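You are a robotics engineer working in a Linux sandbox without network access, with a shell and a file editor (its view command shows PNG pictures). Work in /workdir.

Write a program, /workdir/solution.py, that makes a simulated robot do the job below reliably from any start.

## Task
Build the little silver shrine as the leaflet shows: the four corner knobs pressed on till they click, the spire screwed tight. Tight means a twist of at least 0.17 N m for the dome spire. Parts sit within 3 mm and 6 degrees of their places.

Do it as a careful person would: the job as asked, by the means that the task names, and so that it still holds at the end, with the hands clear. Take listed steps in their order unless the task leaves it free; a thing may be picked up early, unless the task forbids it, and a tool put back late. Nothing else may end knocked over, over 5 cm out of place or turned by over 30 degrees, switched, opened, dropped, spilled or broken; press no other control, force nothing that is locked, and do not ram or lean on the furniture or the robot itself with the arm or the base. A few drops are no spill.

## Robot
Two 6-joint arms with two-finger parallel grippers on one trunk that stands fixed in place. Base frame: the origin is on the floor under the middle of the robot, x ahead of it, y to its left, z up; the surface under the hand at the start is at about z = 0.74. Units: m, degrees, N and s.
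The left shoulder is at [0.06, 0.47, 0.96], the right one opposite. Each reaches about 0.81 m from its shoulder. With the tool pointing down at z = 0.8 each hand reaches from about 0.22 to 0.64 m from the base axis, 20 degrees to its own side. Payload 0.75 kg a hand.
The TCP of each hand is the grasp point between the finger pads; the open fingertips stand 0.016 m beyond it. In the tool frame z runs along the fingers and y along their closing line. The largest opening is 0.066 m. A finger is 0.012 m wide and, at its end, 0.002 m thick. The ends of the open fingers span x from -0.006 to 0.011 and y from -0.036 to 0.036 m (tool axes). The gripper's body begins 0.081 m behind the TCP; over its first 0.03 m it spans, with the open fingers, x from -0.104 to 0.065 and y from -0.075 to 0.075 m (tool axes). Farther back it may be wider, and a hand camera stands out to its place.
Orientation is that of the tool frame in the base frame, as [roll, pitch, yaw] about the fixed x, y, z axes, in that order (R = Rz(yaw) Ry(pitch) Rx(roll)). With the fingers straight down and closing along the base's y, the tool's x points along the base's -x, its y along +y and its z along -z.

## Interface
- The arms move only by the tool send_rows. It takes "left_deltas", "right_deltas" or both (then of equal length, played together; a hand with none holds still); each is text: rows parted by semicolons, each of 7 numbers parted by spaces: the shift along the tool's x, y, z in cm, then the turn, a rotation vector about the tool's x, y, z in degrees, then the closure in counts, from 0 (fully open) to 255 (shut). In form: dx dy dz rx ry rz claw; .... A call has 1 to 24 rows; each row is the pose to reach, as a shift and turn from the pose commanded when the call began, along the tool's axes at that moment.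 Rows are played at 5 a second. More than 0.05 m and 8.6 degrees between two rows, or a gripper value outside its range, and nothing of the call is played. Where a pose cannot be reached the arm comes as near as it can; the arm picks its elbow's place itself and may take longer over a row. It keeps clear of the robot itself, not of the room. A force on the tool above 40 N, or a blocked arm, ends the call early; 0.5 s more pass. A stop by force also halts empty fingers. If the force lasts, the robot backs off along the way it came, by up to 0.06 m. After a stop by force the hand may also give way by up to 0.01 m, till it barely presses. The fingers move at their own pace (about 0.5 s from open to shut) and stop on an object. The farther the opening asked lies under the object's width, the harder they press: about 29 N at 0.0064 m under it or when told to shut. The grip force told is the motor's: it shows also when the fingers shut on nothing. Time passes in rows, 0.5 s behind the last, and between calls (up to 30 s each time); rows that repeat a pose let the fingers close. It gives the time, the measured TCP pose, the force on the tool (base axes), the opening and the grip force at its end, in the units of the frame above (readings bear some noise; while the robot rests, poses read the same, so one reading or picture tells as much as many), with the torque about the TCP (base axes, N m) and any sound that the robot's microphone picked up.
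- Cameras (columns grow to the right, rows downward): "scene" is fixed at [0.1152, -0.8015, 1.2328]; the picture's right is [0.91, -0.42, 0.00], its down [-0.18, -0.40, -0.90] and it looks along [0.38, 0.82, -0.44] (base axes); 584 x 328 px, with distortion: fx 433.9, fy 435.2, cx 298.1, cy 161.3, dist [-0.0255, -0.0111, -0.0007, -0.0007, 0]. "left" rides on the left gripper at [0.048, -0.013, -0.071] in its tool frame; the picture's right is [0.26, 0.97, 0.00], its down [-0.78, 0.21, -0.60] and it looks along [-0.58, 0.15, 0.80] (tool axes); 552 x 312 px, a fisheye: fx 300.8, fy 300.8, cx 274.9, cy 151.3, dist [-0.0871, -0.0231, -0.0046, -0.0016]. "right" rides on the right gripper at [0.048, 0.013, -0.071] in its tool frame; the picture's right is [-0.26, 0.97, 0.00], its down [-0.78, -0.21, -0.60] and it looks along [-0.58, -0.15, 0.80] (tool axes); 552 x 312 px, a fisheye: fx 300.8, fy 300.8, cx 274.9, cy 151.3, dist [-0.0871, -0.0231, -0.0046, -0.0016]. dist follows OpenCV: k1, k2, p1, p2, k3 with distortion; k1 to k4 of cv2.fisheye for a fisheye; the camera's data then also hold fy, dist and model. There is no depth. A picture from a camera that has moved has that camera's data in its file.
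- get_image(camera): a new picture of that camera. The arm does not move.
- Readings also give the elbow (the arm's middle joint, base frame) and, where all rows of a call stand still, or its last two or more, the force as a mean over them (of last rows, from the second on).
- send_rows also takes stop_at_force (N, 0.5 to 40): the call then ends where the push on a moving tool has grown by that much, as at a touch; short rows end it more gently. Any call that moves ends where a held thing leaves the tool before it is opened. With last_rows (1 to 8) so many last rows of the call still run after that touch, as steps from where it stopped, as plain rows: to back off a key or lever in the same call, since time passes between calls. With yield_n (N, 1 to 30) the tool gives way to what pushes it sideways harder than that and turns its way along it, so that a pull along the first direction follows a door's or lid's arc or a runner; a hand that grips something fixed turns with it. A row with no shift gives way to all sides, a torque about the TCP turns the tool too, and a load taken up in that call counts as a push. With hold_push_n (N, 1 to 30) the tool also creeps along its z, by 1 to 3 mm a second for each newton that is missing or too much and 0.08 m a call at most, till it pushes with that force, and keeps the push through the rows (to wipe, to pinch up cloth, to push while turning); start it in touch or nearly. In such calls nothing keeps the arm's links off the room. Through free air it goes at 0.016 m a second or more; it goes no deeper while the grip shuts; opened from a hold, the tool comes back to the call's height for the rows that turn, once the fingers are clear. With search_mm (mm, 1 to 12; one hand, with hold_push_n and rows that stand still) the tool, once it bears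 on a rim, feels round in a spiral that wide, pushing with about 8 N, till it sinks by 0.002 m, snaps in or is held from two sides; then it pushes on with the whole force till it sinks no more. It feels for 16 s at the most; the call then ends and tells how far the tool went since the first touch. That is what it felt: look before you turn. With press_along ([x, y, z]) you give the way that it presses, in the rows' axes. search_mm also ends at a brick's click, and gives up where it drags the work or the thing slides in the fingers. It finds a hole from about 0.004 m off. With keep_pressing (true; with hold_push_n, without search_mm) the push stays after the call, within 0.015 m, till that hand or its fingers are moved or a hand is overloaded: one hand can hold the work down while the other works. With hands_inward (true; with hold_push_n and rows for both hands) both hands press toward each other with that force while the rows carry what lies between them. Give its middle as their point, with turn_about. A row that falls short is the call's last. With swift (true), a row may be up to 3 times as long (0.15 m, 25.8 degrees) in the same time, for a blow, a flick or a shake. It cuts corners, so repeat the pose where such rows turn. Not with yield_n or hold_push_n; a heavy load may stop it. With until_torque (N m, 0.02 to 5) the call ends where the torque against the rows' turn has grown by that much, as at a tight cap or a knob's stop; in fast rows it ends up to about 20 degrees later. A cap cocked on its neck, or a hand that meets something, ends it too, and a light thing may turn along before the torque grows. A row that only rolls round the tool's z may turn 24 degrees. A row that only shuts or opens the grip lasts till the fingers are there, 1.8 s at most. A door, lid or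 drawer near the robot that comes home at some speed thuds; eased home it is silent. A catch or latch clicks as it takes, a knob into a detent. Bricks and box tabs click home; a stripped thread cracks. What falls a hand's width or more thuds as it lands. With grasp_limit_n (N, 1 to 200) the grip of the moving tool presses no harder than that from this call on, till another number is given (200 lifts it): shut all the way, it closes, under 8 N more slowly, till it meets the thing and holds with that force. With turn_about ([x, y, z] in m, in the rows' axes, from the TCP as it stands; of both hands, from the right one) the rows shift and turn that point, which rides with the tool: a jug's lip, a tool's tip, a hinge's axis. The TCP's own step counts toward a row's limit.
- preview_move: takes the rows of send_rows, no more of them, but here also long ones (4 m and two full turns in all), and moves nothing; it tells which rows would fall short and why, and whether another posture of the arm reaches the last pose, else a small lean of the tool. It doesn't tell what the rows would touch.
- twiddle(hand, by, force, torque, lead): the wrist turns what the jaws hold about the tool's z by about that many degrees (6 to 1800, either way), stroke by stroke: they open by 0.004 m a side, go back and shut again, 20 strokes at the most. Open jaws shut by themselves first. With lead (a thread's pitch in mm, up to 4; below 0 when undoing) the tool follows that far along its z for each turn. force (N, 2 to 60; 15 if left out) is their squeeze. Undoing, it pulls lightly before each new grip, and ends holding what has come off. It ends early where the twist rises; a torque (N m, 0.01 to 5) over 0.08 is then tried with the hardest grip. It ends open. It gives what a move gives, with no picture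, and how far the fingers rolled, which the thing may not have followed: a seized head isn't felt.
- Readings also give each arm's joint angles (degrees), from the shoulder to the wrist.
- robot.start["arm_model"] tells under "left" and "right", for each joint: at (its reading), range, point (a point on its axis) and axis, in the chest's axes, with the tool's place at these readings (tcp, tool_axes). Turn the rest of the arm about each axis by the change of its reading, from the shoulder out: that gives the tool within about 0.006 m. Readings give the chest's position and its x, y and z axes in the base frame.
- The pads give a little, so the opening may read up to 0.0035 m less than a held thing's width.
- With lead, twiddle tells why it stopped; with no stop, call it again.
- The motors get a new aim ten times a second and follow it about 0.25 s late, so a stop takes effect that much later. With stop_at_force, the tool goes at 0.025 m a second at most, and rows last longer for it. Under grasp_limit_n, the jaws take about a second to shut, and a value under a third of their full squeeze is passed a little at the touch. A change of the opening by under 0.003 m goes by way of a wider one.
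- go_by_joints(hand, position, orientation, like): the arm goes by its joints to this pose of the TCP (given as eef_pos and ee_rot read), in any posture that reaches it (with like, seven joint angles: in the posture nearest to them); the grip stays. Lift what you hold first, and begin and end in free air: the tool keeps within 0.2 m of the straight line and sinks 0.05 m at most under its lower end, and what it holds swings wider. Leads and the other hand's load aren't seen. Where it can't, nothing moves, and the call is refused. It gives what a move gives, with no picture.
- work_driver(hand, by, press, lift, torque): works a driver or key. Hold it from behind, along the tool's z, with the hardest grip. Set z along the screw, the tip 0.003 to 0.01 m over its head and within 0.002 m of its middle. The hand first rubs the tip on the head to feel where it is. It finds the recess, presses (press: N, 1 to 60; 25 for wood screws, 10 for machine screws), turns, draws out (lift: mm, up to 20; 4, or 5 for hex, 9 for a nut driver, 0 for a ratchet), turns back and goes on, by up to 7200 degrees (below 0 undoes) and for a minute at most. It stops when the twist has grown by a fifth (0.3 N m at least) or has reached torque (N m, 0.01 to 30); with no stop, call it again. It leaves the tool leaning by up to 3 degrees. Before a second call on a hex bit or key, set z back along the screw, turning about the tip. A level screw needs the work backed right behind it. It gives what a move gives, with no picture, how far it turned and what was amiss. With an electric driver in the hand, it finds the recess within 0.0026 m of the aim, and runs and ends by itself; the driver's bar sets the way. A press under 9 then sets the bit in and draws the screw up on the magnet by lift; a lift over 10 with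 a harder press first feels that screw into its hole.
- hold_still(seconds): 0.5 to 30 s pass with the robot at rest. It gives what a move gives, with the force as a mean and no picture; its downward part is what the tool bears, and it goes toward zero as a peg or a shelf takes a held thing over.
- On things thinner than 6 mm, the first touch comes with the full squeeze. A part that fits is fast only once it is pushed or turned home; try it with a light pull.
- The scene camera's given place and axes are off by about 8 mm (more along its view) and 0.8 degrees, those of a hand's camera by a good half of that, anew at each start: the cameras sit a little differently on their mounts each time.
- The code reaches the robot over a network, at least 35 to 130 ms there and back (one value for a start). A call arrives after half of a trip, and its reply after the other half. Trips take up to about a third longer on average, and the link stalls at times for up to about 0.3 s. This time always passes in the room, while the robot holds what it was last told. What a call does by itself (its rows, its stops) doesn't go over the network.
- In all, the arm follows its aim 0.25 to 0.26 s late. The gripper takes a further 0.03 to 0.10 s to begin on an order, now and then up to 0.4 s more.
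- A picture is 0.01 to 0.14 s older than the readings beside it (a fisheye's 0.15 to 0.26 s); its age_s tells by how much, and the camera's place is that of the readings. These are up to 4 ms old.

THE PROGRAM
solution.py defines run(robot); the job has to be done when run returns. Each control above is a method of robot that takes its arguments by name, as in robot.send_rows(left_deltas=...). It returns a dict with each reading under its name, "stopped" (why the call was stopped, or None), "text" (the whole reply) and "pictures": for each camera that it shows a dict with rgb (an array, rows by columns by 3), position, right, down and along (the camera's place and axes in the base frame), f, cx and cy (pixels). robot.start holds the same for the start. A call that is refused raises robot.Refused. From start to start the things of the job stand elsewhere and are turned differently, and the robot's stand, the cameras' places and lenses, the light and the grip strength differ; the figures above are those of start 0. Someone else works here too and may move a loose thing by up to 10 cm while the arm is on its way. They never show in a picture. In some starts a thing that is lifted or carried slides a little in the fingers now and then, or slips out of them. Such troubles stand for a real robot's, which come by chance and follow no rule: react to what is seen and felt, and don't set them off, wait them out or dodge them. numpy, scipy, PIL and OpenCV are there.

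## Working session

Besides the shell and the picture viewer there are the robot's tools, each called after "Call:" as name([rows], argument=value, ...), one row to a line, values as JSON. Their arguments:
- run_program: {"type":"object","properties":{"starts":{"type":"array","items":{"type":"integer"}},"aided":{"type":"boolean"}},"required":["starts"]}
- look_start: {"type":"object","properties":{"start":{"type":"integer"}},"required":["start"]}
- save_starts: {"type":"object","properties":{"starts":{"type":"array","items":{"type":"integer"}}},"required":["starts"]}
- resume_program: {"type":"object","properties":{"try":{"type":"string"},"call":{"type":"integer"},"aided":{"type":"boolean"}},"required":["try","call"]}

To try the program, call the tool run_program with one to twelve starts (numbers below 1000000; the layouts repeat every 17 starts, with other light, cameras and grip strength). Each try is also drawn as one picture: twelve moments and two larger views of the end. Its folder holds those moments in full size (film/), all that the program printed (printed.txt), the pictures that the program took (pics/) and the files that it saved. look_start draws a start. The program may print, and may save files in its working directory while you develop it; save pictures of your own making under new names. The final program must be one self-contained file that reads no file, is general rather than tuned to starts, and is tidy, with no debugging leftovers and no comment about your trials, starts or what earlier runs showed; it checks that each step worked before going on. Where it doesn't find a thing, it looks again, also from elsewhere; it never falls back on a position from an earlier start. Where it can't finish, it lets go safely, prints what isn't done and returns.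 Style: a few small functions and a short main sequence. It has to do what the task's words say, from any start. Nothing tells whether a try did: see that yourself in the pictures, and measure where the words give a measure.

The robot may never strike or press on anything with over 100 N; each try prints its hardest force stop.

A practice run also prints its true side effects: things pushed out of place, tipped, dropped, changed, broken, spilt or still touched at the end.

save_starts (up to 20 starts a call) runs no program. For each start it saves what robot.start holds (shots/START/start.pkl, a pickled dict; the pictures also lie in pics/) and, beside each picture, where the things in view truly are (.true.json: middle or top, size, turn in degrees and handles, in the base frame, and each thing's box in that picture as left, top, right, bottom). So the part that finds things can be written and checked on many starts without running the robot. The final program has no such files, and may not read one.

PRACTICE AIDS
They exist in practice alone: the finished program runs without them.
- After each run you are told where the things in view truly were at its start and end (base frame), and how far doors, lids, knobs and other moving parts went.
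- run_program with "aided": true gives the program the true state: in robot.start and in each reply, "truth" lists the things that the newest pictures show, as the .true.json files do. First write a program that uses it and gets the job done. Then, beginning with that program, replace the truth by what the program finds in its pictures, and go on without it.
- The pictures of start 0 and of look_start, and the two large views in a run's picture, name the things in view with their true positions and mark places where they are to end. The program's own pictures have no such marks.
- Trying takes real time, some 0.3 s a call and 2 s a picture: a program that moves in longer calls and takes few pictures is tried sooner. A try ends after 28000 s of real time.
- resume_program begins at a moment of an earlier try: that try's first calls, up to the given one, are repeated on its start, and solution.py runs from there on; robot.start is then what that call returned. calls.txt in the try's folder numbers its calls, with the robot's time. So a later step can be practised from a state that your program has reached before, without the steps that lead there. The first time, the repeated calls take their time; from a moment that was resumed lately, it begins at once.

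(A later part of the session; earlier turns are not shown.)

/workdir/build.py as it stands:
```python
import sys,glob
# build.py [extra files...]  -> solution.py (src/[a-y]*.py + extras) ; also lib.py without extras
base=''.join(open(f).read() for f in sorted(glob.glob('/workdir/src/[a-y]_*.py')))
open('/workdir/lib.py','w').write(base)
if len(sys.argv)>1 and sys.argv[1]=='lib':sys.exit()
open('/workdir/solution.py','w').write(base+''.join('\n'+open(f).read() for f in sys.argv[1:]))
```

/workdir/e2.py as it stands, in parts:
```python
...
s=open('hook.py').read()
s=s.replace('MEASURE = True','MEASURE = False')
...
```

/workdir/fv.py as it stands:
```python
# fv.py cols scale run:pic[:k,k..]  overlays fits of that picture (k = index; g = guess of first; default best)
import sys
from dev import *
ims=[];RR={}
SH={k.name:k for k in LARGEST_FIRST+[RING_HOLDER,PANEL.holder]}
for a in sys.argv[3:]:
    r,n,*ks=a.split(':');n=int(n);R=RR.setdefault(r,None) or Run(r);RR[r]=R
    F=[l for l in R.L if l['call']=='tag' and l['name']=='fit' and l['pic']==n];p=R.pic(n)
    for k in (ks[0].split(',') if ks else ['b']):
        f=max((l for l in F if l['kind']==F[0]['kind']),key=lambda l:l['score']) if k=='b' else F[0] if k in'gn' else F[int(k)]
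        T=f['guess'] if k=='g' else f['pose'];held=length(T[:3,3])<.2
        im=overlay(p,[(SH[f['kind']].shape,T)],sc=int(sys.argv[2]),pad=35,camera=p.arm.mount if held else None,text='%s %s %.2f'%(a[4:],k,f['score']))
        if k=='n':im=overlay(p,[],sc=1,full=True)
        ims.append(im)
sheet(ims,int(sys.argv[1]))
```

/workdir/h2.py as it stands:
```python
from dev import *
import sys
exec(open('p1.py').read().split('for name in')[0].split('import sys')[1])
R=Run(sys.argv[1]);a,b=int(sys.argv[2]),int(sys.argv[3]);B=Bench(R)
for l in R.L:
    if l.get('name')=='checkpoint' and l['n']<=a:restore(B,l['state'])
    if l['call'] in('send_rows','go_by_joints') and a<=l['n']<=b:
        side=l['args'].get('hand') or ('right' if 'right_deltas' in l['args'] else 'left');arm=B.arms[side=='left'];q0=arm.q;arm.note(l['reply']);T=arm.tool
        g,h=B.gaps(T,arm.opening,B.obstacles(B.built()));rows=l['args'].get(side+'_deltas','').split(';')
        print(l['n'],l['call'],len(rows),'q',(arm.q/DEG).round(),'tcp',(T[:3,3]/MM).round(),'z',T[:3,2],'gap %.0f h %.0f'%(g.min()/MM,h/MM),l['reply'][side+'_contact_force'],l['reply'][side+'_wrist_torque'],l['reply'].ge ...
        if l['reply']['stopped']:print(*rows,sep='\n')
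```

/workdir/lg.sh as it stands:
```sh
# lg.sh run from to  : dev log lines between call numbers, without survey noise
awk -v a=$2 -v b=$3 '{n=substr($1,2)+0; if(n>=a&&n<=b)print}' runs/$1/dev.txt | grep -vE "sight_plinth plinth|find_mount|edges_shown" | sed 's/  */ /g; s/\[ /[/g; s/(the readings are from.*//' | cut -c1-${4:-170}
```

```bash
cd /workdir && export OMP_NUM_THREADS=1; python3 build.py lib; cat > rr.py <<'E'
import pickle,sys,numpy as np
L=pickle.load(open('runs/%s/log.pkl'%sys.argv[1],'rb'));a,b=int(sys.argv[2]),int(sys.argv[3]);key=sys.argv[4] if len(sys.argv)>4 else 'zzz'
for l in L:
    if 'reply' in l and a<=l['n']<=b:
        r=l['reply'];s=l.get('args',{}).get('hand') or ('left' if 'left_deltas' in l.get('args',{}) or l.get('args',{}).get('camera')=='left' else 'right')
        T=[(t['name'][-8:],t['centre'],t['tilt']) for t in r.get('truth',[]) if key in t['name']]
        print(l['n'],l['call'][:5],s[0],r.get(s+'_eef_pos'),r.get(s+'_gripper_width'),r.get(s+'_grasp_force'),r.get(s+'_contact_force'),r.get('heard') or '',(r.get('stopped') or '')[:50],T)
E
python3 rr.py 022_start53 730 738 spire; python3 rr.py 022_start56 728 735 spire; python3 rr.py 022_start69 688 698 spire; python3 h2.py 022_start69 690 697
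```

```text
730 send_ r [0.3348, 0.0142, 0.7772] 0.0411 0.0 [-5.4, -10.0, 0.0]   [('me spire', [0.333, 0.009, 0.777], 0)]
731 send_ r [0.3341, 0.0132, 0.774] 0.0411 0.1 [-4.8, -10.0, 2.0]   [('me spire', [0.333, 0.009, 0.777], 0)]
732 send_ r [0.3345, 0.0132, 0.7742] 0.0411 0.1 [-2.6, -3.2, -1.6]   [('me spire', [0.333, 0.009, 0.777], 0)]
733 send_ r [0.3345, 0.0134, 0.7744] 0.0241 29.9 [2.4, 3.7, 0.4]   [('me spire', [0.333, 0.009, 0.777], 0)]
734 send_ r [0.3345, 0.0134, 0.7745] 0.0241 30.1 [-1.2, -3.2, 0.0]   [('me spire', [0.333, 0.009, 0.777], 0)]
735 send_ r [0.3351, 0.0139, 0.8003] 0.0193 30.4 [1.5, 2.9, -0.9]   [('me spire', [0.335, 0.01, 0.786], 4)]
736 send_ r [0.3344, 0.0135, 0.8005] 0.0315 0.0 [-0.9, -2.2, -0.7]   [('me spire', [0.334, 0.011, 0.777], 0)]
737 send_ r [0.3348, 0.0139, 0.8496] 0.0315 0.1 [0.1, -0.2, 1.1]   [('me spire', [0.334, 0.011, 0.777], 0)]
738 send_ r [0.2585, -0.3266, 1.0101] 0.0658 0.0 [1.2, 2.6, -0.8]   [('me spire', [0.334, 0.011, 0.777], 0)]
728 send_ r [0.2835, -0.0886, 0.7734] 0.0408 0.1 [-1.8, -5.2, 1.4]   [('me spire', [0.278, -0.083, 0.777], 0)]
729 send_ r [0.2837, -0.0886, 0.7736] 0.0408 0.0 [-1.0, -2.8, -1.0]   [('me spire', [0.278, -0.083, 0.777], 0)]
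730 send_ r [0.284, -0.088, 0.7738] 0.0236 31.6 [0.0, -0.2, 0.4]   [('me spire', [0.279, -0.084, 0.777], 1)]
731 send_ r [0.2837, -0.0885, 0.7739] 0.0236 32.3 [0.1, -0.1, 0.6]   [('me spire', [0.278, -0.085, 0.777], 0)]
732 send_ r [0.2839, -0.087, 0.8] 0.0183 32.0 [0.5, 2.0, -1.3]   [('me spire', [0.279, -0.084, 0.782], 9)]
733 send_ r [0.2838, -0.0871, 0.7997] 0.0303 0.2 [2.3, 4.0, -0.1]   [('me spire', [0.278, -0.08, 0.777], 0)]
734 send_ r [0.2785, -0.0871, 0.8461] 0.0303 0.1 [-1.4, -1.7, -1.8]   [('me spire', [0.278, -0.08, 0.777], 0)]
735 send_ r [0.2567, -0.3304, 1.0135] 0.0662 0.1 [-0.2, 0.8, -1.6]   [('me spire', [0.278, -0.08, 0.777], 0)]
688 go_by l [0.3675, -0.0604, 0.8042] 0.024 22.0 [-2.3, 2.5, -1.3]   [('me spire', [0.355, -0.071, 0.803], 2)]
689 get_i l None None None None   [('me spire', [0.355, -0.071, 0.803], 2)]
690 send_ l [0.3677, -0.0608, 0.78] 0.024 22.5 [-2.5, 3.4, -1.4]   [('me spire', [0.355, -0.071, 0.779], 2)]
691 send_ l [0.3676, -0.0612, 0.7798] 0.024 21.8 [1.8, -1.5, 3.8]   [('me spire', [0.355, -0.071, 0.779], 2)]
692 send_ l [0.3677, -0.0613, 0.7797] 0.024 21.8 [-5.6, 5.9, 7.9]   [('me spire', [0.355, -0.071, 0.779], 2)]
693 send_ l [0.3681, -0.0618, 0.78] 0.024 21.7 [-0.3, 1.2, 7.3]   [('me spire', [0.355, -0.072, 0.779], 2)]
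694 send_ l [0.3681, -0.0618, 0.78] 0.024 21.6 [-6.9, 6.4, 7.3]   [('me spire', [0.355, -0.072, 0.779], 2)]
695 send_ l [0.3664, -0.0623, 0.7801] 0.0341 0.1 [-4.7, 4.2, 0.9]  stopped in row 1 (left hand): the force on the too [('me spire', [0.355, -0.071, 0.777], 0)]
696 go_by l [0.3665, -0.0624, 0.7804] 0.0341 0.0 [-1.5, 1.5, -1.3]   [('me spire', [0.355, -0.071, 0.777], 0)]
697 send_ l [0.3667, -0.0625, 0.7806] 0.0459 0.1 [-2.5, 1.3, -1.5]   [('me spire', [0.355, -0.071, 0.777], 0)]
698 send_ l [0.3759, -0.032, 0.8147] 0.0459 0.0 [2.4, -1.5, -1.5]   [('me spire', [0.355, -0.071, 0.777], 0)]
690 send_rows 6 q [-48.  53.  73. -66.  43. 103.] tcp [362. -58. 772.] z [-0.19 -0.69 -0.7 ] gap 47 h 2 [-2.5, 3.4, -1.4] [0.01, -0.14, 0.18]  elbow [0.2436, 0.263, 1.0925]
691 send_rows 2 q [-48.  53.  73. -67.  43. 104.] tcp [361. -59. 771.] z [-0.19 -0.7  -0.69] gap 46 h 2 [1.8, -1.5, 3.8] [0.03, 0.08, -0.12]  elbow [0.2425, 0.2629, 1.0916]
692 send_rows 2 q [-48.  53.  73. -67.  43. 104.] tcp [362. -59. 771.] z [-0.19 -0.7  -0.69] gap 46 h 2 [-5.6, 5.9, 7.9] [-0.03, -0.2, 0.13]  elbow [0.2425, 0.2629, 1.0916]
693 send_rows 4 q [-48.  54.  73. -67.  43. 104.] tcp [362. -59. 771.] z [-0.19 -0.7  -0.69] gap 47 h 3 [-0.3, 1.2, 7.3] [0.04, -0.06, -0.02]  elbow [0.2425, 0.2629, 1.0916]
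694 send_rows 4 q [-48.  54.  73. -67.  43. 104.] tcp [362. -59. 771.] z [-0.19 -0.7  -0.69] gap 47 h 2 [-6.9, 6.4, 7.3] [-0.05, -0.23, 0.19]  elbow [0.2425, 0.2629, 1.0916]
695 send_rows 3 q [-48.  54.  73. -67.  43. 104.] tcp [360. -60. 772.] z [-0.19 -0.69 -0.69] gap 46 h 3 [-4.7, 4.2, 0.9] [-0.04, -0.16, 0.18]  elbow [0.2451, 0.2623, 1.0898]
0.0000 -0.0000 0.0000 -0.0000 0.0000 -0.0000 97
0.0000 -0.0000 0.0000 -0.0000 0.0000 -0.0000 97
0.0000 -0.0000 0.0000 -0.0000 0.0000 -0.0000 97
696 go_by_joints 1 q [-48.  54.  73. -67.  43. 104.] tcp [360. -60. 772.] z [-0.19 -0.7  -0.69] gap 46 h 3 [-1.5, 1.5, -1.3] [0.04, -0.13, 0.13]  elbow [0.2451, 0.2623, 1.0898]
697 send_rows 3 q [-48.  54.  73. -66.  43. 104.] tcp [361. -60. 772.] z [-0.19 -0.7  -0.69] gap 46 h 3 [-2.5, 1.3, -1.5] [0.02, -0.13, 0.11]  elbow [0.2421, 0.2638, 1.0913]
```

```bash
cd /workdir && export OMP_NUM_THREADS=1; bash lg.sh 022_start51 540 556 200 | cut -c1-200 | head -50; bash lg.sh 022_start51 556 720 200 | grep -E "==|!!|loose|STOCK|knob \[" | head -30; python3 fv.py 3 4 022_start51:550:g,b,n
```

```text
[541] feel_down [-0.72 -0.28 0.58] [-1.52 1.01 -0.16] [-1.1 0.1 4.5]
[542] # send_rows None ['heard: snap']
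[542] lean [-0.44 -0.38 -0.73] [-1.52 1.01 -0.26] [-3.5 -2.2 5.6]
[542] sink True
[546] see_base roof 0.61 0.58 [-0.21 0.84 -0.35 -0.38 0.5 -0.2 ]
[546] see_base roof 0.61 0.59 [0.2 -0.15 0.24 -0.04 0.4 -0.21]
[546] see_built corner knob 0.96 1.00 [0.42 0.22 -0.9 0.57 -0.08 0.01]
[546] seated [0.435, -0.206, 0.895] TRUE [0.434, -0.204, 0.895] y-163.0 t0 TRUE [0.388, -0.174, 0.771] y116.0 t0
[546] == corner knob right onto roof from [598. -285. 752.] to [326. -155. 883.] cost 6.3 skew 0 lean 8/8 t=819 cpu 1
[550] fit_from corner knob 0.11 1.00 [1.23 -0.05 0.08 0. 0.01 -0.01]
[550] fit_from corner knob 0.11 1.00 [1.23 -0.05 0.08 0. 0.01 -0.01]
[550] fit_from corner knob 0.11 1.00 [1.23 -0.05 0.08 0. 0.01 -0.01]
[550] fit_from corner knob 0.11 1.00 [1.23 -0.05 0.08 0. 0.01 -0.01]
[550] fit_from corner knob 0.07 1.00 [0.82 0.58 -0.01 -0. -0. -0.9 ]
[550] fit_from corner knob 0.08 1.00 [-0.97 -1.23 -0.05 -0. 0. 2.92]
[550] fit_from corner knob 0.07 1.00 [-0.95 -2.62 -0.02 -0. 0. 2.32]
[550] fit_from corner knob 0.15 1.00 [4.63 -3.65 0.38 -0. 0. 8.46]
[550] fit_from corner knob 0.14 1.00 [3.94 1.32 0.22 0. -0. -3.98]
[550] fit_from corner knob 0.17 1.00 [2.1 -0.34 0.18 0. 0. -6.89]
[550] fit_from corner knob 0.07 1.00 [1.47 0.62 0.09 0. 0. -4.74]
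[550] fit_from corner knob 0.07 1.00 [-0.51 -0.23 -0.02 0. 0. 0.28]
[550] fit_from corner knob 0.10 1.00 [-0.67 -1.07 0.03 0. -0. 5.75]
[550] fit_from corner knob 0.13 1.00 [-1.07 0.41 0.21 0. -0. -0.68]
[550] fit_from corner knob 0.11 1.00 [-0.68 2.15 0.09 -0. -0. -8.02]
[550] fit_from corner knob 0.07 1.00 [0.24 -0.5 0.03 0. -0. 0.35]
[550] fit_from corner knob 0.08 1.00 [2.32 0.1 0.16 -0. 0. 3.71]
[550] fit_from corner knob 0.18 1.00 [2.02 -1.43 0.21 -0. 0. 7.56]
[550] fit_from corner knob 0.13 1.00 [4.23 -1.38 0.29 -0. -0. 0.96]
[550] fit_from corner knob 0.17 1.00 [4.66 2.79 0.26 0. 0. -8.26]
[550] fit_from corner knob 0.09 1.00 [-0.26 1.59 -0.05 0. 0. -4.94]
[550] fit_from corner knob 0.10 1.00 [2.94 -1.11 0.25 -0. -0. 1.67]
[550] fit_from corner knob 0.11 1.00 [1.23 -0.05 0.08 0. 0.01 -0.01]
[550] fit_from corner knob 0.09 1.00 [-1.27 0.86 -0.07 -0. -0.01 -0.01]
[550] fit_from corner knob 0.15 1.00 [-0. 0.11 0.01 0. 0. -0.02]
[550] fit_from corner knob 0.11 1.00 [2.59 -0.04 0.18 0. 0.02 -0.02]
[550] fit_from corner knob 0.10 1.00 [3.8 -0.92 0.27 0. 0.03 -0.01]
[550] fit_from corner knob 0.12 1.00 [2.51 0.24 0.17 -0.01 0.02 0.01]
[550] fit_from corner knob 0.12 1.00 [-0.13 0.4 0. -0.02 0.01 0.01]
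[550] fit_from corner knob 0.12 1.00 [3.41 -0.24 0.29 0.02 0.01 0.01]
[550] fit_from corner knob 0.11 1.00 [-2.89 -0.25 -0.15 -0. -0.02 0.03]
[550] fit_from corner knob 0.14 1.00 [-0.37 -0.71 0.02 0. 0. -0.02]
[550] fit_from corner knob 0.13 1.00 [2.82 -0.87 0.19 0.01 0.02 -0.01]
[550] fit_from corner knob 0.16 1.00 [-4.62 0.62 -0.14 0. -0. -0.03]
[550] fit_from corner knob 0.10 1.00 [-3.82 0.92 -0.12 0.01 0. -0.03]
[550] fit_from corner knob 0.13 1.00 [-4.43 -0.29 -0.14 0. -0.01 0.01]
[550] fit_from corner knob 0.08 1.00 [2.99 -0.04 0.19 -0. 0.02 -0. ]
[550] fit_from corner knob 0.08 1.00 [-0.21 -0.01 0.02 0. 0. -0. ]
[550] fit_from corner knob 0.12 1.00 [-3.06 0.82 -0.2 -0. -0.02 -0.01]
[550] fit_from corner knob 0.11 1.00 [1.23 -0.05 0.08 0. 0.01 -0.01]
[550] fit_from corner knob 0.09 1.00 [-1.27 0.86 -0.07 -0. -0.01 -0.01]
[613] STOCK t=921 cpu 11 16 board [308.5 -472.5 623.5 165. ] easel [0.2 729.24] [-378.5 50. ]
[613] corner knob [0.435, -0.206, 0.895] tilt 0 yaw 72 built
[613] corner knob [0.393, -0.122, 0.896] tilt 0 yaw -78 built
[613] corner knob [0.414, -0.318, 0.766] tilt 0 yaw 0 
[613] corner knob [0.596, -0.219, 0.766] tilt 0 yaw 0 
[613] == corner knob right onto roof from [413. -318. 752.] to [326. -155. 883.] cost 6.7 skew 0 lean 8/8 t=921 cpu 2
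[618] loose [0.41, -0.319, 0.766] TRUE [0.411, -0.315, 0.765] y-46.0 t0
[657] == corner knob right onto roof from [596. -219. 752.] to [369. -239. 883.] cost 6.9 skew 0 lean 8/8 t=992 cpu 1
[660] loose [0.595, -0.219, 0.765] TRUE [0.594, -0.215, 0.765] y-8.0 t0
[692] == dome right onto roof from [314. 108. 752.] to [382. -180. 897.] cost 8.5 skew 0 lean 24/24 t=1042 cpu 1
[695] loose [0.316, 0.106, 0.77] TRUE [0.314, 0.109, 0.771] y-149.0 t0
```

```bash
cd /workdir && export OMP_NUM_THREADS=1; python3 h2.py 022_start65 642 652; bash lg.sh 022_start65 625 720 200 | grep -E "==|!!|#|STOCK"; echo; python3 rr.py 022_start66 92 100 plinth; bash lg.sh 022_start66 80 190 200 | grep -E "==|!!|#|STOCK|shut|dragged"
```

```text
642 send_rows 24 q [ 67.  39.  95. -66.  36. 105.] tcp [366. -19. 804.] z [ 0.66  0.17 -0.73] gap 43 h 35 [-0.1, 0.9, 2.4] [-0.11, -0.05, -0.21]  elbow [0.1512, -0.2517, 1.1556]
643 send_rows 2 q [ 67.  39.  95. -66.  36. 105.] tcp [366. -18. 804.] z [ 0.66  0.18 -0.73] gap 44 h 35 [1.1, 2.4, -2.4] [0.05, 0.07, -0.01]  elbow [0.1512, -0.2517, 1.1556]
644 go_by_joints 1 q [ 67.  39.  95. -66.  36. 105.] tcp [365. -18. 803.] z [ 0.66  0.17 -0.74] gap 44 h 34 [0.3, 1.0, -1.7] [0.01, 0.01, 0.06]  elbow [0.1512, -0.2517, 1.1556]
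646 send_rows 7 q [  73.   49.   98. -103.   53.  143.] tcp [362. -16. 779.] z [ 0.88  0.22 -0.41] gap -21 h 1 [0.9, 4.7, -2.3] [0.03, -0.02, -0.07]  elbow [0.1384, -0.2141, 1.1091]
647 send_rows 2 q [  73.   49.   98. -103.   53.  143.] tcp [362. -17. 778.] z [ 0.88  0.22 -0.41] gap -21 h 0 [-1.1, -2.1, 2.7] [0.02, 0.05, 0.07]  elbow [0.1384, -0.2141, 1.1091]
648 send_rows 2 q [  73.   49.   98. -103.   53.  143.] tcp [362. -17. 778.] z [ 0.88  0.22 -0.41] gap -22 h 0 [-0.1, -2.3, 2.4] [0.02, 0.07, 0.08]  elbow [0.1384, -0.2141, 1.1091]
649 go_by_joints 1 q [  73.   49.   98. -103.   53.  143.] tcp [362. -17. 778.] z [ 0.88  0.22 -0.41] gap -22 h -0 [-0.3, 1.2, -1.3] [0.03, 0.17, 0.1]  elbow [0.1384, -0.2141, 1.1091]
650 send_rows 7 q [  73.   45.  100. -101.   53.  140.] tcp [363. -16. 808.] z [ 0.89  0.23 -0.4 ] gap 7 h 29 [-0.1, -0.4, -0.2] [0.03, 0.22, 0.07]  elbow [0.1331, -0.225, 1.1298]
651 send_rows 24 q [ 27.  14.  99. -24.  81.  -6.] tcp [ 425. -378.  945.] z [ 0.   -0.45 -0.89] gap 68 h 175 [8.4, 4.1, -0.7] [0.06, -0.22, 0.1]  elbow [0.1755, -0.4131, 1.2347]
652 send_rows 24 q [ -33.   13.  109.   40.  111. -145.] tcp [ 332. -505. 1001.] z [-0.23  0.88 -0.42] gap 189 h 224 [1.6, -0.8, 2.9] [0.18, 0.05, 0.07]  elbow [0.1657, -0.5381, 1.2387]
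[648] # send_rows None ["right hand out of reach, approached as far as the arm can: row 2 (row 2: the arm would meet the robot's body; short by 0.003 m and 0.0 degrees)"]
[648] !! in dip Trouble('the right arm was stopped: out of reach')

92 send_ r [0.5345, -0.1912, 0.8046] 0.0231 0.0 [-4.1, -3.0, 2.4]   [('e plinth', [0.536, -0.203, 0.771], 0)]
93 send_ r [0.5345, -0.1912, 0.8044] 0.0231 0.0 [-4.4, -2.1, 1.5]   [('e plinth', [0.536, -0.203, 0.771], 0)]
94 send_ r [0.5342, -0.1914, 0.8024] 0.0231 0.1 [-2.5, -2.3, 3.2]   [('e plinth', [0.536, -0.203, 0.771], 0)]
95 send_ r [0.5338, -0.1917, 0.8009] 0.0231 0.1 [-1.0, -1.3, 2.9]   [('e plinth', [0.536, -0.203, 0.771], 0)]
96 send_ r [0.5338, -0.1917, 0.801] 0.0231 0.1 [0.6, 0.0, 0.0]   [('e plinth', [0.536, -0.203, 0.771], 0)]
97 send_ r [0.5337, -0.1916, 0.8011] 0.0073 33.1 [0.9, 0.3, -0.2]   [('e plinth', [0.536, -0.203, 0.771], 0)]
98 send_ r [0.5236, -0.1899, 0.8077] 0.0 25.5 [-9.7, -5.7, 0.1]  stopped in row 4 (right hand): the held thing left [('e plinth', [0.536, -0.203, 0.771], 0)]
99 go_by r [0.524, -0.1901, 0.8081] 0.0 25.5 [0.3, -0.9, 0.0]   [('e plinth', [0.536, -0.203, 0.771], 0)]
100 send_ r [0.5241, -0.1898, 0.8086] 0.0119 0.0 [-0.9, -0.7, -0.8]   [('e plinth', [0.536, -0.203, 0.771], 0)]
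[80] STOCK t=136 cpu 65 16 board [299.5 -522. 614.5 117. ] easel [0.14 691.43] [-410. 24.5]
[80] == drag [529.46 -195.11 751.75 -0.05 -0.12 13.28]
[97] shut 7.3 [0.81 0.39 0.88 -0.22 0.34 -0.35] [0.9 0.3 -0.2]
[98] # send_rows stopped in row 4 (right hand): the held thing left the tool; the commanded pose is now the measured one []
[98] !! in slide Trouble('the right arm was stopped: stopped in row 4 (right hand): the held thing left the tool; the commanded pose is now the measured one')
[162] STOCK t=283 cpu 44 16 board [301. -522. 616. 115.5] easel [0.16 695.44] [-408.5 27.5]
[162] == drag [530.5 -194.9 752. 0. 0. 13.39]
[176] shut 7.4 [0.6 0.65 -0.17 -0.37 0.63 -0.08] [-0.1 0.3 0.2]
[184] dragged [459.02 -198.54 752.53 -0.04 -0.03 14.84] 0.48243691342064016 TRUE [0.466, -0.208, 0.771] y15.0 t0
[184] == lotus seat right onto plinth from [310. 40. 752.] to [460. -202. 777.] cost 0.7 skew 0 lean 8/8 t=352 cpu 1
```

```bash
cd /workdir && export OMP_NUM_THREADS=1; bash lg.sh 022_start65 600 660 200 | grep -v "fit_from corner knob 0.[0-3]" | head -70; python3 rr.py 022_start65 630 652 knob | cut -c1-330
```

```text
[602] straddled [0.42 -0.48 0.26]
[603] shut 14.6 [0.39 -0.5 0.27 0.1 0.3 0.02] [7.2 0.6 -0.6]
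[605] heave [2.03 0.29 23.19 -0.12 0.56 0.59] [-4. -1.1 -0.3] open 14.6
[605] lifted [2.02 0.18 23.22 -0.02 0.86 0.61]
[606] fit_from corner knob 0.79 0.55 [0.08 0.01 -1.77 0.01 -1.45 0.07]
[606] held at [2.11 0.02 12.27] open 14.6
[610] fit_from corner knob 0.90 0.56 [0.53 0.26 -0.66 0.04 -1.65 0.32]
[610] held at [2.69 0.32 11.82] open 14.6
[617] == corner knob right down from [331. 13. 760.] to [370. -16. 752.] cost 23.2 skew 0 lean 43/43 t=929 cpu 12
[621] fit_from corner knob 0.73 1.00 [-0.64 2.27 -0.15 0. 0. 4.14]
[621] fit_from corner knob 0.73 1.00 [-2.13 2.34 -0.01 0. 0. 13.96]
[621] fit_from corner knob 0.73 1.00 [0.95 2.36 -0.04 0. 0. -5.89]
[621] loose [0.331, 0.002, 0.761] TRUE [0.331, 0.002, 0.759] y-24.0 t104
[621] == corner knob right down from [330. 15. 760.] to [370. -16. 752.] cost 23.2 skew 0 lean 43/43 t=950 cpu 10
[624] fit_from corner knob 0.74 1.00 [0.1 -0.24 -0.2 0. -0. 0.32]
[624] fit_from corner knob 0.73 1.00 [1.03 -0.11 -0.26 0. 0. -5.72]
[624] loose [0.331, 0.002, 0.761] TRUE [0.331, 0.002, 0.759] y-24.0 t104
[637] straddled [-0.96 -1.25 -1.39]
[638] shut 14.4 [-0.63 -0.9 -0.92 -0.85 0.56 0.27] [-0.3 0.5 0.6]
[640] lifted [-0.5 0.87 27.23 -0.62 0.5 0.2 ]
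[641] fit_from corner knob 0.64 0.66 [0.81 -0.15 0.31 -0. -0.13 -0.01]
[641] held at [4.77 -0.15 13.65] open 14.4
[645] fit_from corner knob 0.55 0.67 [-1.29 -0.09 1.21 -0.02 -0.26 0.04]
[645] fit_from corner knob 0.61 0.68 [0.6 -0.46 5.47 -0.01 2.36 -0.08]
[645] fit_from corner knob 0.72 0.68 [-2.17 -0.45 2.6 -0. 1.38 -0.08]
[645] fit_from corner knob 0.66 0.68 [-5.17 -0.51 -0.02 0.08 0.87 -0.22]
[645] fit_from corner knob 0.69 0.64 [-3.06 0.09 1.97 -0.13 -1.75 0.17]
[645] fit_from corner knob 0.53 0.61 [-1.43 0.5 -0.73 -0.13 5.12 0.02]
[645] fit_from corner knob 0.52 0.55 [0.6 0.35 -2.9 -0.09 8.23 -0.02]
[645] fit_from corner knob 0.60 0.74 [-0.9 -0.3 1.29 -0.39 6.46 1.09]
[645] fit_from corner knob 0.83 0.67 [0.1 0.44 0.77 -0.55 -2.62 2.35]
[645] fit_from corner knob 0.64 0.66 [-0.74 0.37 1.57 -0.15 -4.28 2.9 ]
[645] held at [4.9 -0.09 13.06] open 14.4
[648] # send_rows None ["right hand out of reach, approached as far as the arm can: row 2 (row 2: the arm would meet the robot's body; short by 0.003 m and 0.0 degrees)"]
[648] !! in dip Trouble('the right arm was stopped: out of reach')
[648] LET GO
[655] fit_from corner knob 0.79 0.67 [0.34 0.24 -0.16 -0.06 -1.35 0.35]
[655] held at [5.34 0.1 12.71] open 14.4
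630 send_ r [0.333, -0.0005, 0.7798] 0.0317 0.1 [-0.2, 0.2, -1.1]   [('ner knob', [0.535, -0.217, 0.895], 0), ('ner knob', [0.515, -0.124, 0.895], 0), ('ner knob', [0.331, 0.002, 0.759], 104), ('ner knob', [0.443, -0.14, 0.895], 0)]
631 send_ r [0.332, -0.0014, 0.7767] 0.0317 0.1 [-2.3, -2.9, 2.9]   [('ner knob', [0.535, -0.217, 0.895], 0), ('ner knob', [0.515, -0.124, 0.895], 0), ('ner knob', [0.331, 0.002, 0.759], 104), ('ner knob', [0.443, -0.14, 0.895], 0)]
632 send_ r [0.3322, -0.0012, 0.7756] 0.0317 0.0 [-0.5, -1.0, 2.3]   [('ner knob', [0.535, -0.217, 0.895], 0), ('ner knob', [0.515, -0.124, 0.895], 0), ('ner knob', [0.331, 0.002, 0.759], 104), ('ner knob', [0.443, -0.14, 0.895], 0)]
633 send_ r [0.3309, -0.0031, 0.7708] 0.0317 0.0 [-3.6, -4.3, 3.7]   [('ner knob', [0.535, -0.217, 0.895], 0), ('ner knob', [0.515, -0.124, 0.895], 0), ('ner knob', [0.331, 0.002, 0.759], 104), ('ner knob', [0.443, -0.14, 0.895], 0)]
634 send_ r [0.331, -0.0029, 0.7708] 0.0317 0.1 [-3.5, -4.2, 3.1]   [('ner knob', [0.535, -0.217, 0.895], 0), ('ner knob', [0.515, -0.124, 0.895], 0), ('ner knob', [0.331, 0.002, 0.759], 104), ('ner knob', [0.443, -0.14, 0.895], 0)]
635 send_ r [0.3302, -0.0037, 0.7686] 0.0317 0.0 [-3.0, -4.1, 2.7]   [('ner knob', [0.535, -0.217, 0.895], 0), ('ner knob', [0.515, -0.124, 0.895], 0), ('ner knob', [0.331, 0.002, 0.759], 104), ('ner knob', [0.443, -0.14, 0.895], 0)]
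636 send_ r [0.33, -0.0039, 0.7671] 0.0317 0.1 [-0.9, -1.1, 2.8]   [('ner knob', [0.535, -0.217, 0.895], 0), ('ner knob', [0.515, -0.124, 0.895], 0), ('ner knob', [0.331, 0.002, 0.759], 104), ('ner knob', [0.443, -0.14, 0.895], 0)]
637 send_ r [0.3298, -0.0042, 0.7669] 0.0317 0.0 [0.4, 0.1, -1.6]   [('ner knob', [0.535, -0.217, 0.895], 0), ('ner knob', [0.515, -0.124, 0.895], 0), ('ner knob', [0.331, 0.002, 0.759], 104), ('ner knob', [0.443, -0.14, 0.895], 0)]
638 send_ r [0.33, -0.004, 0.7672] 0.0144 32.5 [-0.3, 0.5, 0.6]   [('ner knob', [0.535, -0.217, 0.895], 0), ('ner knob', [0.515, -0.124, 0.895], 0), ('ner knob', [0.33, 0.002, 0.76], 104), ('ner knob', [0.443, -0.14, 0.895], 0)]
639 send_ r [0.3301, -0.0039, 0.7675] 0.0144 33.3 [0.9, 0.4, 0.0]   [('ner knob', [0.535, -0.217, 0.895], 0), ('ner knob', [0.515, -0.124, 0.895], 0), ('ner knob', [0.33, 0.002, 0.76], 104), ('ner knob', [0.443, -0.14, 0.895], 0)]
640 send_ r [0.3302, -0.0033, 0.7944] 0.0144 33.5 [0.4, 0.3, -0.8]   [('ner knob', [0.535, -0.217, 0.895], 0), ('ner knob', [0.515, -0.124, 0.895], 0), ('ner knob', [0.33, 0.003, 0.787], 104), ('ner knob', [0.443, -0.14, 0.895], 0)]
641 get_i r None None None None   [('ner knob', [0.535, -0.217, 0.895], 0), ('ner knob', [0.515, -0.124, 0.895], 0), ('ner knob', [0.33, 0.002, 0.787], 104), ('ner knob', [0.443, -0.14, 0.895], 0)]
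642 send_ r [0.3653, -0.0173, 0.8035] 0.0144 33.2 [-0.1, 0.9, 2.4]   [('ner knob', [0.535, -0.217, 0.895], 0), ('ner knob', [0.515, -0.124, 0.895], 0), ('ner knob', [0.371, -0.018, 0.794], 20), ('ner knob', [0.443, -0.14, 0.895], 0)]
643 send_ r [0.3658, -0.0168, 0.8037] 0.0144 33.4 [1.1, 2.4, -2.4]   [('ner knob', [0.535, -0.217, 0.895], 0), ('ner knob', [0.515, -0.124, 0.895], 0), ('ner knob', [0.371, -0.017, 0.794], 19), ('ner knob', [0.443, -0.14, 0.895], 0)]
644 go_by r [0.3648, -0.0171, 0.8031] 0.0144 33.1 [0.3, 1.0, -1.7]   [('ner knob', [0.535, -0.217, 0.895], 0), ('ner knob', [0.515, -0.124, 0.895], 0), ('ner knob', [0.37, -0.018, 0.793], 20), ('ner knob', [0.443, -0.14, 0.895], 0)]
645 get_i r None None None None   [('ner knob', [0.535, -0.217, 0.895], 0), ('ner knob', [0.515, -0.124, 0.895], 0), ('ner knob', [0.37, -0.018, 0.793], 20), ('ner knob', [0.443, -0.14, 0.895], 0)]
646 send_ r [0.3621, -0.0143, 0.7788] 0.0144 32.5 [0.9, 4.7, -2.3]   [('ner knob', [0.535, -0.217, 0.895], 0), ('ner knob', [0.515, -0.124, 0.895], 0), ('ner knob', [0.371, -0.015, 0.772], 4), ('ner knob', [0.443, -0.14, 0.895], 0)]
647 send_ r [0.362, -0.0147, 0.7785] 0.0144 32.7 [-1.1, -2.1, 2.7]   [('ner knob', [0.535, -0.217, 0.895], 0), ('ner knob', [0.515, -0.124, 0.895], 0), ('ner knob', [0.371, -0.015, 0.772], 4), ('ner knob', [0.443, -0.14, 0.895], 0)]
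648 send_ r [0.3619, -0.0148, 0.7783] 0.0144 33.5 [-0.1, -2.3, 2.4]   [('ner knob', [0.535, -0.217, 0.895], 0), ('ner knob', [0.515, -0.124, 0.895], 0), ('ner knob', [0.371, -0.016, 0.771], 4), ('ner knob', [0.443, -0.14, 0.895], 0)]
649 go_by r [0.3621, -0.0148, 0.7781] 0.0144 32.9 [-0.3, 1.2, -1.3]   [('ner knob', [0.535, -0.217, 0.895], 0), ('ner knob', [0.515, -0.124, 0.895], 0), ('ner knob', [0.371, -0.016, 0.771], 4), ('ner knob', [0.443, -0.14, 0.895], 0)]
650 send_ r [0.3629, -0.0142, 0.8077] 0.0144 32.9 [-0.1, -0.4, -0.2]   [('ner knob', [0.535, -0.217, 0.895], 0), ('ner knob', [0.515, -0.124, 0.895], 0), ('ner knob', [0.372, -0.015, 0.801], 4), ('ner knob', [0.443, -0.14, 0.895], 0)]
651 send_ r [0.4243, -0.3774, 0.9439] 0.0144 33.3 [8.4, 4.1, -0.7]   [('ner knob', [0.535, -0.217, 0.895], 0), ('ner knob', [0.515, -0.124, 0.895], 0), ('ner knob', [0.423, -0.384, 0.934], 79), ('ner knob', [0.443, -0.14, 0.895], 0)]
652 send_ r [0.3313, -0.5036, 0.9989] 0.0144 32.5 [1.6, -0.8, 2.9]   [('ner knob', [0.535, -0.217, 0.895], 0), ('ner knob', [0.515, -0.124, 0.895], 0), ('ner knob', [0.33, -0.494, 0.993], 3), ('ner knob', [0.443, -0.14, 0.895], 0)]
```

```bash
cd /workdir && export OMP_NUM_THREADS=1; cat > t9.py <<'E'
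import pickle,glob,collections,os,json
C=collections.Counter()
for f in sorted(glob.glob('shots/*/pics/*.true.json'))+sorted(glob.glob('shots/*/*.true.json')):
    d=json.load(open(f));T=d if isinstance(d,list) else d.get('things',d)
    for t in T:
        if isinstance(t,dict) and t['name'].split()[-1] in('knob','spire') and t.get('tilt',0)>30:C[(t['name'],t['tilt'],f.split('/')[1],t['centre'][2])]+=1
for k in sorted(C):print(k)
E
python3 t9.py; grep -h " loose " runs/0{18,20,21,22}_*/dev.txt | grep -oE "t(1[0-9][0-9]|[5-9][0-9])$" | sort | uniq -c; grep -E " loose .*t(1[0-9][0-9]|[5-9][0-9])$" runs/0{18,20,21,22}_*/dev.txt | cut -c1-140
```

```text
('corner knob', 86, '4', 0.748)
('corner knob', 86, '5', 0.748)
('corner knob', 86, '7', 0.748)
('corner knob', 104, '14', 0.747)
('dome spire', 98, '1', 0.75)
('dome spire', 98, '14', 0.75)
('dome spire', 99, '2', 0.75)
      6 t100
     12 t104
     23 t86
      9 t98
      6 t99
runs/018_start21/dev.txt:[520]   loose [0.373, -0.536, 0.748] TRUE [0.364, -0.539, 0.748] y-180.0 t86
runs/018_start21/dev.txt:[545]   loose [0.303, -0.007, 0.759] TRUE [0.298, -0.009, 0.76] y175.0 t86
runs/018_start22/dev.txt:[536]   loose [0.594, -0.352, 0.748] TRUE [0.592, -0.349, 0.748] y110.0 t86
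runs/018_start22/dev.txt:[583]   loose [0.592, -0.352, 0.749] TRUE [0.592, -0.349, 0.748] y110.0 t86
runs/018_start22/dev.txt:[586]   loose [0.594, -0.352, 0.749] TRUE [0.592, -0.349, 0.748] y110.0 t86
runs/018_start22/dev.txt:[611]   loose [0.323, -0.44, 0.76] TRUE [0.322, -0.438, 0.76] y139.0 t86
runs/018_start35/dev.txt:[665]   loose [0.331, 0.169, 0.751] TRUE [0.328, 0.165, 0.75] y-167.0 t98
runs/020_start24/dev.txt:[688]   loose [0.284, -0.413, 0.748] TRUE [0.285, -0.411, 0.748] y-93.0 t86
runs/020_start24/dev.txt:[720]   loose [0.338, -0.484, 0.76] TRUE [0.339, -0.482, 0.759] y161.0 t104
runs/020_start24/dev.txt:[723]   loose [0.338, -0.484, 0.759] TRUE [0.339, -0.482, 0.759] y161.0 t104
runs/020_start31/dev.txt:[572]   loose [0.651, -0.345, 0.747] TRUE [0.652, -0.344, 0.747] y-4.0 t104
runs/020_start31/dev.txt:[575]   loose [0.651, -0.345, 0.747] TRUE [0.652, -0.344, 0.747] y-4.0 t104
runs/020_start31/dev.txt:[606]   loose [0.331, -0.0, 0.761] TRUE [0.331, 0.0, 0.759] y-23.0 t104
runs/020_start31/dev.txt:[754]   loose [0.451, 0.19, 0.751] TRUE [0.452, 0.191, 0.75] y33.0 t98
runs/020_start31/dev.txt:[785]   loose [0.33, -0.0, 0.761] TRUE [0.331, -0.001, 0.762] y138.0 t99
runs/020_start31/dev.txt:[788]   loose [0.331, -0.0, 0.761] TRUE [0.331, -0.001, 0.762] y138.0 t99
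runs/020_start31/dev.txt:[816]   loose [0.332, -0.512, 0.762] TRUE [0.334, -0.512, 0.762] y145.0 t100
runs/021_start36/dev.txt:[667]   loose [0.439, 0.222, 0.75] TRUE [0.438, 0.221, 0.75] y144.0 t99
runs/021_start36/dev.txt:[701]   loose [0.354, -0.033, 0.759] TRUE [0.356, -0.031, 0.762] y165.0 t100
runs/021_start36/dev.txt:[797]   loose [0.435, -0.0, 0.763] TRUE [0.434, -0.001, 0.762] y-80.0 t98
runs/021_start36/dev.txt:[829]   loose [0.357, -0.029, 0.758] TRUE [0.358, -0.028, 0.762] y125.0 t98
runs/021_start36/dev.txt:[924]   loose [0.356, -0.025, 0.759] TRUE [0.358, -0.024, 0.762] y123.0 t98
runs/021_start39/dev.txt:[554]   loose [0.593, -0.353, 0.748] TRUE [0.592, -0.349, 0.748] y110.0 t86
runs/021_start39/dev.txt:[557]   loose [0.594, -0.353, 0.748] TRUE [0.592, -0.349, 0.748] y110.0 t86
runs/021_start39/dev.txt:[589]   loose [0.322, -0.44, 0.76] TRUE [0.32, -0.437, 0.76] y139.0 t86
runs/021_start41/dev.txt:[569]   loose [0.283, -0.414, 0.749] TRUE [0.285, -0.411, 0.748] y-93.0 t86
runs/021_start41/dev.txt:[600]   loose [0.338, -0.489, 0.76] TRUE [0.34, -0.485, 0.76] y131.0 t86
runs/021_start41/dev.txt:[603]   loose [0.338, -0.49, 0.759] TRUE [0.34, -0.485, 0.76] y131.0 t86
runs/021_start48/dev.txt:[620]   loose [0.651, -0.345, 0.75] TRUE [0.652, -0.344, 0.747] y-4.0 t104
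runs/021_start48/dev.txt:[624]   loose [0.652, -0.346, 0.749] TRUE [0.652, -0.344, 0.747] y-4.0 t104
runs/021_start48/dev.txt:[655]   loose [0.359, -0.027, 0.76] TRUE [0.359, -0.027, 0.759] y-97.0 t104
runs/021_start48/dev.txt:[805]   loose [0.453, 0.19, 0.751] TRUE [0.452, 0.191, 0.75] y33.0 t98
runs/021_start48/dev.txt:[834]   loose [0.336, -0.004, 0.761] TRUE [0.336, -0.005, 0.762] y137.0 t99
runs/021_start48/dev.txt:[837]   loose [0.336, -0.005, 0.761] TRUE [0.336, -0.005, 0.762] y137.0 t99
runs/021_start52/dev.txt:[683]   loose [0.332, 0.169, 0.75] TRUE [0.328, 0.165, 0.75] y-167.0 t98
runs/021_start55/dev.txt:[545]   loose [0.372, -0.537, 0.749] TRUE [0.364, -0.539, 0.748] y-180.0 t86
runs/021_start55/dev.txt:[577]   loose [0.304, -0.011, 0.758] TRUE [0.3, -0.012, 0.76] y176.0 t86
runs/022_start53/dev.txt:[661]   loose [0.44, 0.222, 0.751] TRUE [0.439, 0.221, 0.75] y144.0 t99
runs/022_start53/dev.txt:[693]   loose [0.358, -0.033, 0.76] TRUE [0.359, -0.032, 0.762] y168.0 t100
runs/022_start53/dev.txt:[696]   loose [0.358, -0.033, 0.76] TRUE [0.359, -0.032, 0.762] y168.0 t100
runs/022_start56/dev.txt:[570]   loose [0.593, -0.349, 0.747] TRUE [0.592, -0.349, 0.748] y110.0 t86
runs/022_start56/dev.txt:[574]   loose [0.593, -0.349, 0.747] TRUE [0.592, -0.349, 0.748] y110.0 t86
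runs/022_start56/dev.txt:[601]   loose [0.32, -0.436, 0.76] TRUE [0.319, -0.436, 0.76] y138.0 t86
runs/022_start56/dev.txt:[604]   loose [0.32, -0.437, 0.76] TRUE [0.319, -0.436, 0.76] y138.0 t86
runs/022_start58/dev.txt:[571]   loose [0.283, -0.414, 0.748] TRUE [0.285, -0.411, 0.748] y-93.0 t86
runs/022_start58/dev.txt:[601]   loose [0.345, -0.057, 0.759] TRUE [0.346, -0.053, 0.76] y-49.0 t86
runs/022_start65/dev.txt:[592]   loose [0.652, -0.346, 0.748] TRUE [0.652, -0.344, 0.747] y-4.0 t104
runs/022_start65/dev.txt:[595]   loose [0.651, -0.347, 0.748] TRUE [0.652, -0.344, 0.747] y-4.0 t104
runs/022_start65/dev.txt:[621]   loose [0.331, 0.002, 0.761] TRUE [0.331, 0.002, 0.759] y-24.0 t104
runs/022_start65/dev.txt:[624]   loose [0.331, 0.002, 0.761] TRUE [0.331, 0.002, 0.759] y-24.0 t104
runs/022_start65/dev.txt:[852]   loose [0.452, 0.19, 0.753] TRUE [0.452, 0.191, 0.75] y33.0 t98
runs/022_start65/dev.txt:[885]   loose [0.336, -0.002, 0.762] TRUE [0.336, -0.003, 0.762] y147.0 t100
runs/022_start65/dev.txt:[888]   loose [0.336, -0.002, 0.762] TRUE [0.336, -0.003, 0.762] y147.0 t100
runs/022_start69/dev.txt:[667]   loose [0.331, 0.169, 0.75] TRUE [0.328, 0.165, 0.75] y-167.0 t98
runs/022_start72/dev.txt:[561]   loose [0.373, -0.537, 0.748] TRUE [0.364, -0.539, 0.748] y-180.0 t86
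runs/022_start72/dev.txt:[591]   loose [0.304, -0.01, 0.758] TRUE [0.299, -0.012, 0.76] y176.0 t86
```

```bash
cd /workdir && for r in runs/02{0,1,2}_*; do echo -n "${r:5} "; awk '/== screw/{f=1} f' $r/dev.txt | grep -E "  roll|tighten" | sed -E 's/.*roll (\S+) .*open (\S+) (.*)/\1:\2/; s/.*tighten (\S+) (\S+).*/T\1:\2/' | grep -vE ":4[01]\.[0-9]" | tr '\n' ' '; echo; done
```

```text
020_start17 87.1:23.6 87.4:23.8 87.4:23.9 87.3:23.5 87.2:23.2 87.7:23.2 87.5:23.1 87.6:23.4 -54.0:23.7 -75.5:24.0 
020_start19 
020_start20 87.7:24.0 87.3:23.4 87.4:23.1 87.4:23.1 87.5:23.0 87.5:23.7 87.5:23.8 87.5:23.9 -51.6:24.0 -63.0:23.1 
020_start23 87.3:23.9 87.6:23.9 87.4:23.7 87.5:23.3 87.5:23.2 87.4:23.3 87.4:23.8 87.6:23.5 -48.7:23.8 -53.9:22.9 -45.0:22.3 
020_start24 87.6:23.0 87.4:23.2 87.6:23.3 87.6:23.7 87.5:24.1 87.5:23.8 87.4:23.7 87.5:23.4 -55.9:23.3 -26.6:22.4 
020_start26 87.7:23.9 87.7:23.8 87.4:23.5 87.5:23.0 87.7:23.2 87.5:22.8 87.4:23.2 87.5:23.6 -32.9:24.1 -74.0:23.2 
020_start29 87.6:22.9 87.4:22.8 87.4:23.2 87.4:23.1 87.3:23.3 87.6:23.5 87.5:23.7 87.5:23.9 -44.7:23.8 -51.7:22.6 -77.9:23.7 
020_start31 87.3:23.8 87.5:24.0 87.6:24.0 87.6:23.8 87.5:23.2 87.5:22.8 87.3:23.2 87.5:23.7 -28.5:23.8 -72.0:22.7 -70.6:22.9 
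020_start32 87.4:23.9 87.7:23.9 87.5:23.7 87.7:23.3 87.3:23.1 87.5:23.2 87.4:23.3 87.6:23.9 -33.3:24.0 -73.7:22.8 
020_start33 
021_start30 87.6:22.9 87.4:22.9 87.6:23.6 87.6:23.9 87.6:23.9 87.7:23.8 87.8:23.8 87.6:23.4 -58.3:23.1 TTrue:-70.3 
021_start36 
021_start39 87.3:23.9 87.6:24.1 87.6:24.0 87.6:23.1 87.7:23.0 87.3:23.5 87.5:23.3 87.5:23.8 -50.2:23.7 TTrue:-30.2 
021_start40 87.4:24.0 87.6:23.7 87.6:23.5 87.5:23.6 87.4:23.1 87.7:23.5 87.7:23.7 87.5:23.6 -49.5:24.0 TTrue:-55.9 
021_start41 87.2:24.0 87.3:23.0 87.2:23.0 87.3:22.8 87.7:23.2 87.5:23.0 87.5:23.5 87.4:24.1 -59.2:23.9 TTrue:-55.1 
021_start46 
021_start48 87.4:23.0 87.6:23.0 87.6:23.4 87.6:24.2 87.5:23.9 87.5:24.0 87.5:23.5 87.5:23.3 -58.4:23.2 TTrue:-25.3 
021_start50 87.4:23.9 87.6:23.7 87.7:23.9 87.3:24.0 87.2:23.6 87.5:23.7 87.3:23.0 87.6:23.6 -50.7:23.7 TTrue:-42.9 
021_start52 87.5:23.7 87.4:24.2 87.5:24.3 87.4:24.0 87.1:23.4 87.4:23.4 87.5:23.5 87.2:23.8 -34.0:23.8 TTrue:-62.6 
021_start55 
022_start51 87.5:23.7 87.8:23.8 87.6:24.0 87.6:23.6 87.5:23.4 87.5:23.1 -80.1:23.7 87.6:23.8 10.7:23.4 
022_start53 87.6:23.0 87.2:23.2 87.3:23.2 87.3:23.7 87.3:23.8 74.4:23.8 87.2:24.0 5.3:23.6 
022_start56 87.5:22.9 87.4:22.8 87.4:23.0 87.5:22.9 87.4:23.5 75.2:23.8 87.4:23.3 24.5:23.1 
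022_start58 
022_start60 87.4:24.2 87.4:24.0 87.7:23.8 87.6:22.8 87.5:23.1 87.4:23.5 -83.7:23.8 87.2:23.8 8.5:23.2 
022_start63 87.4:24.0 87.4:23.8 87.1:23.5 87.4:23.3 87.5:23.2 87.5:23.2 -82.3:23.6 87.4:23.5 7.6:23.4 
022_start65 87.4:23.3 87.4:22.8 87.3:23.3 87.5:23.6 87.4:23.8 87.6:23.7 87.6:24.0 19.5:23.7 
022_start66 87.5:23.1 87.6:23.2 87.6:23.1 87.6:23.7 87.8:23.9 87.8:24.0 87.8:23.8 9.5:23.8 
022_start69 87.7:22.9 87.5:23.3 87.3:23.2 87.7:23.4 87.3:23.7 84.9:23.8 87.4:23.4 5.4:24.1 
022_start72 87.4:23.8 87.3:23.8 87.7:23.7 87.7:23.8 87.7:23.0 87.2:23.1 -83.7:23.3 87.5:23.7 6.4:23.3 
```

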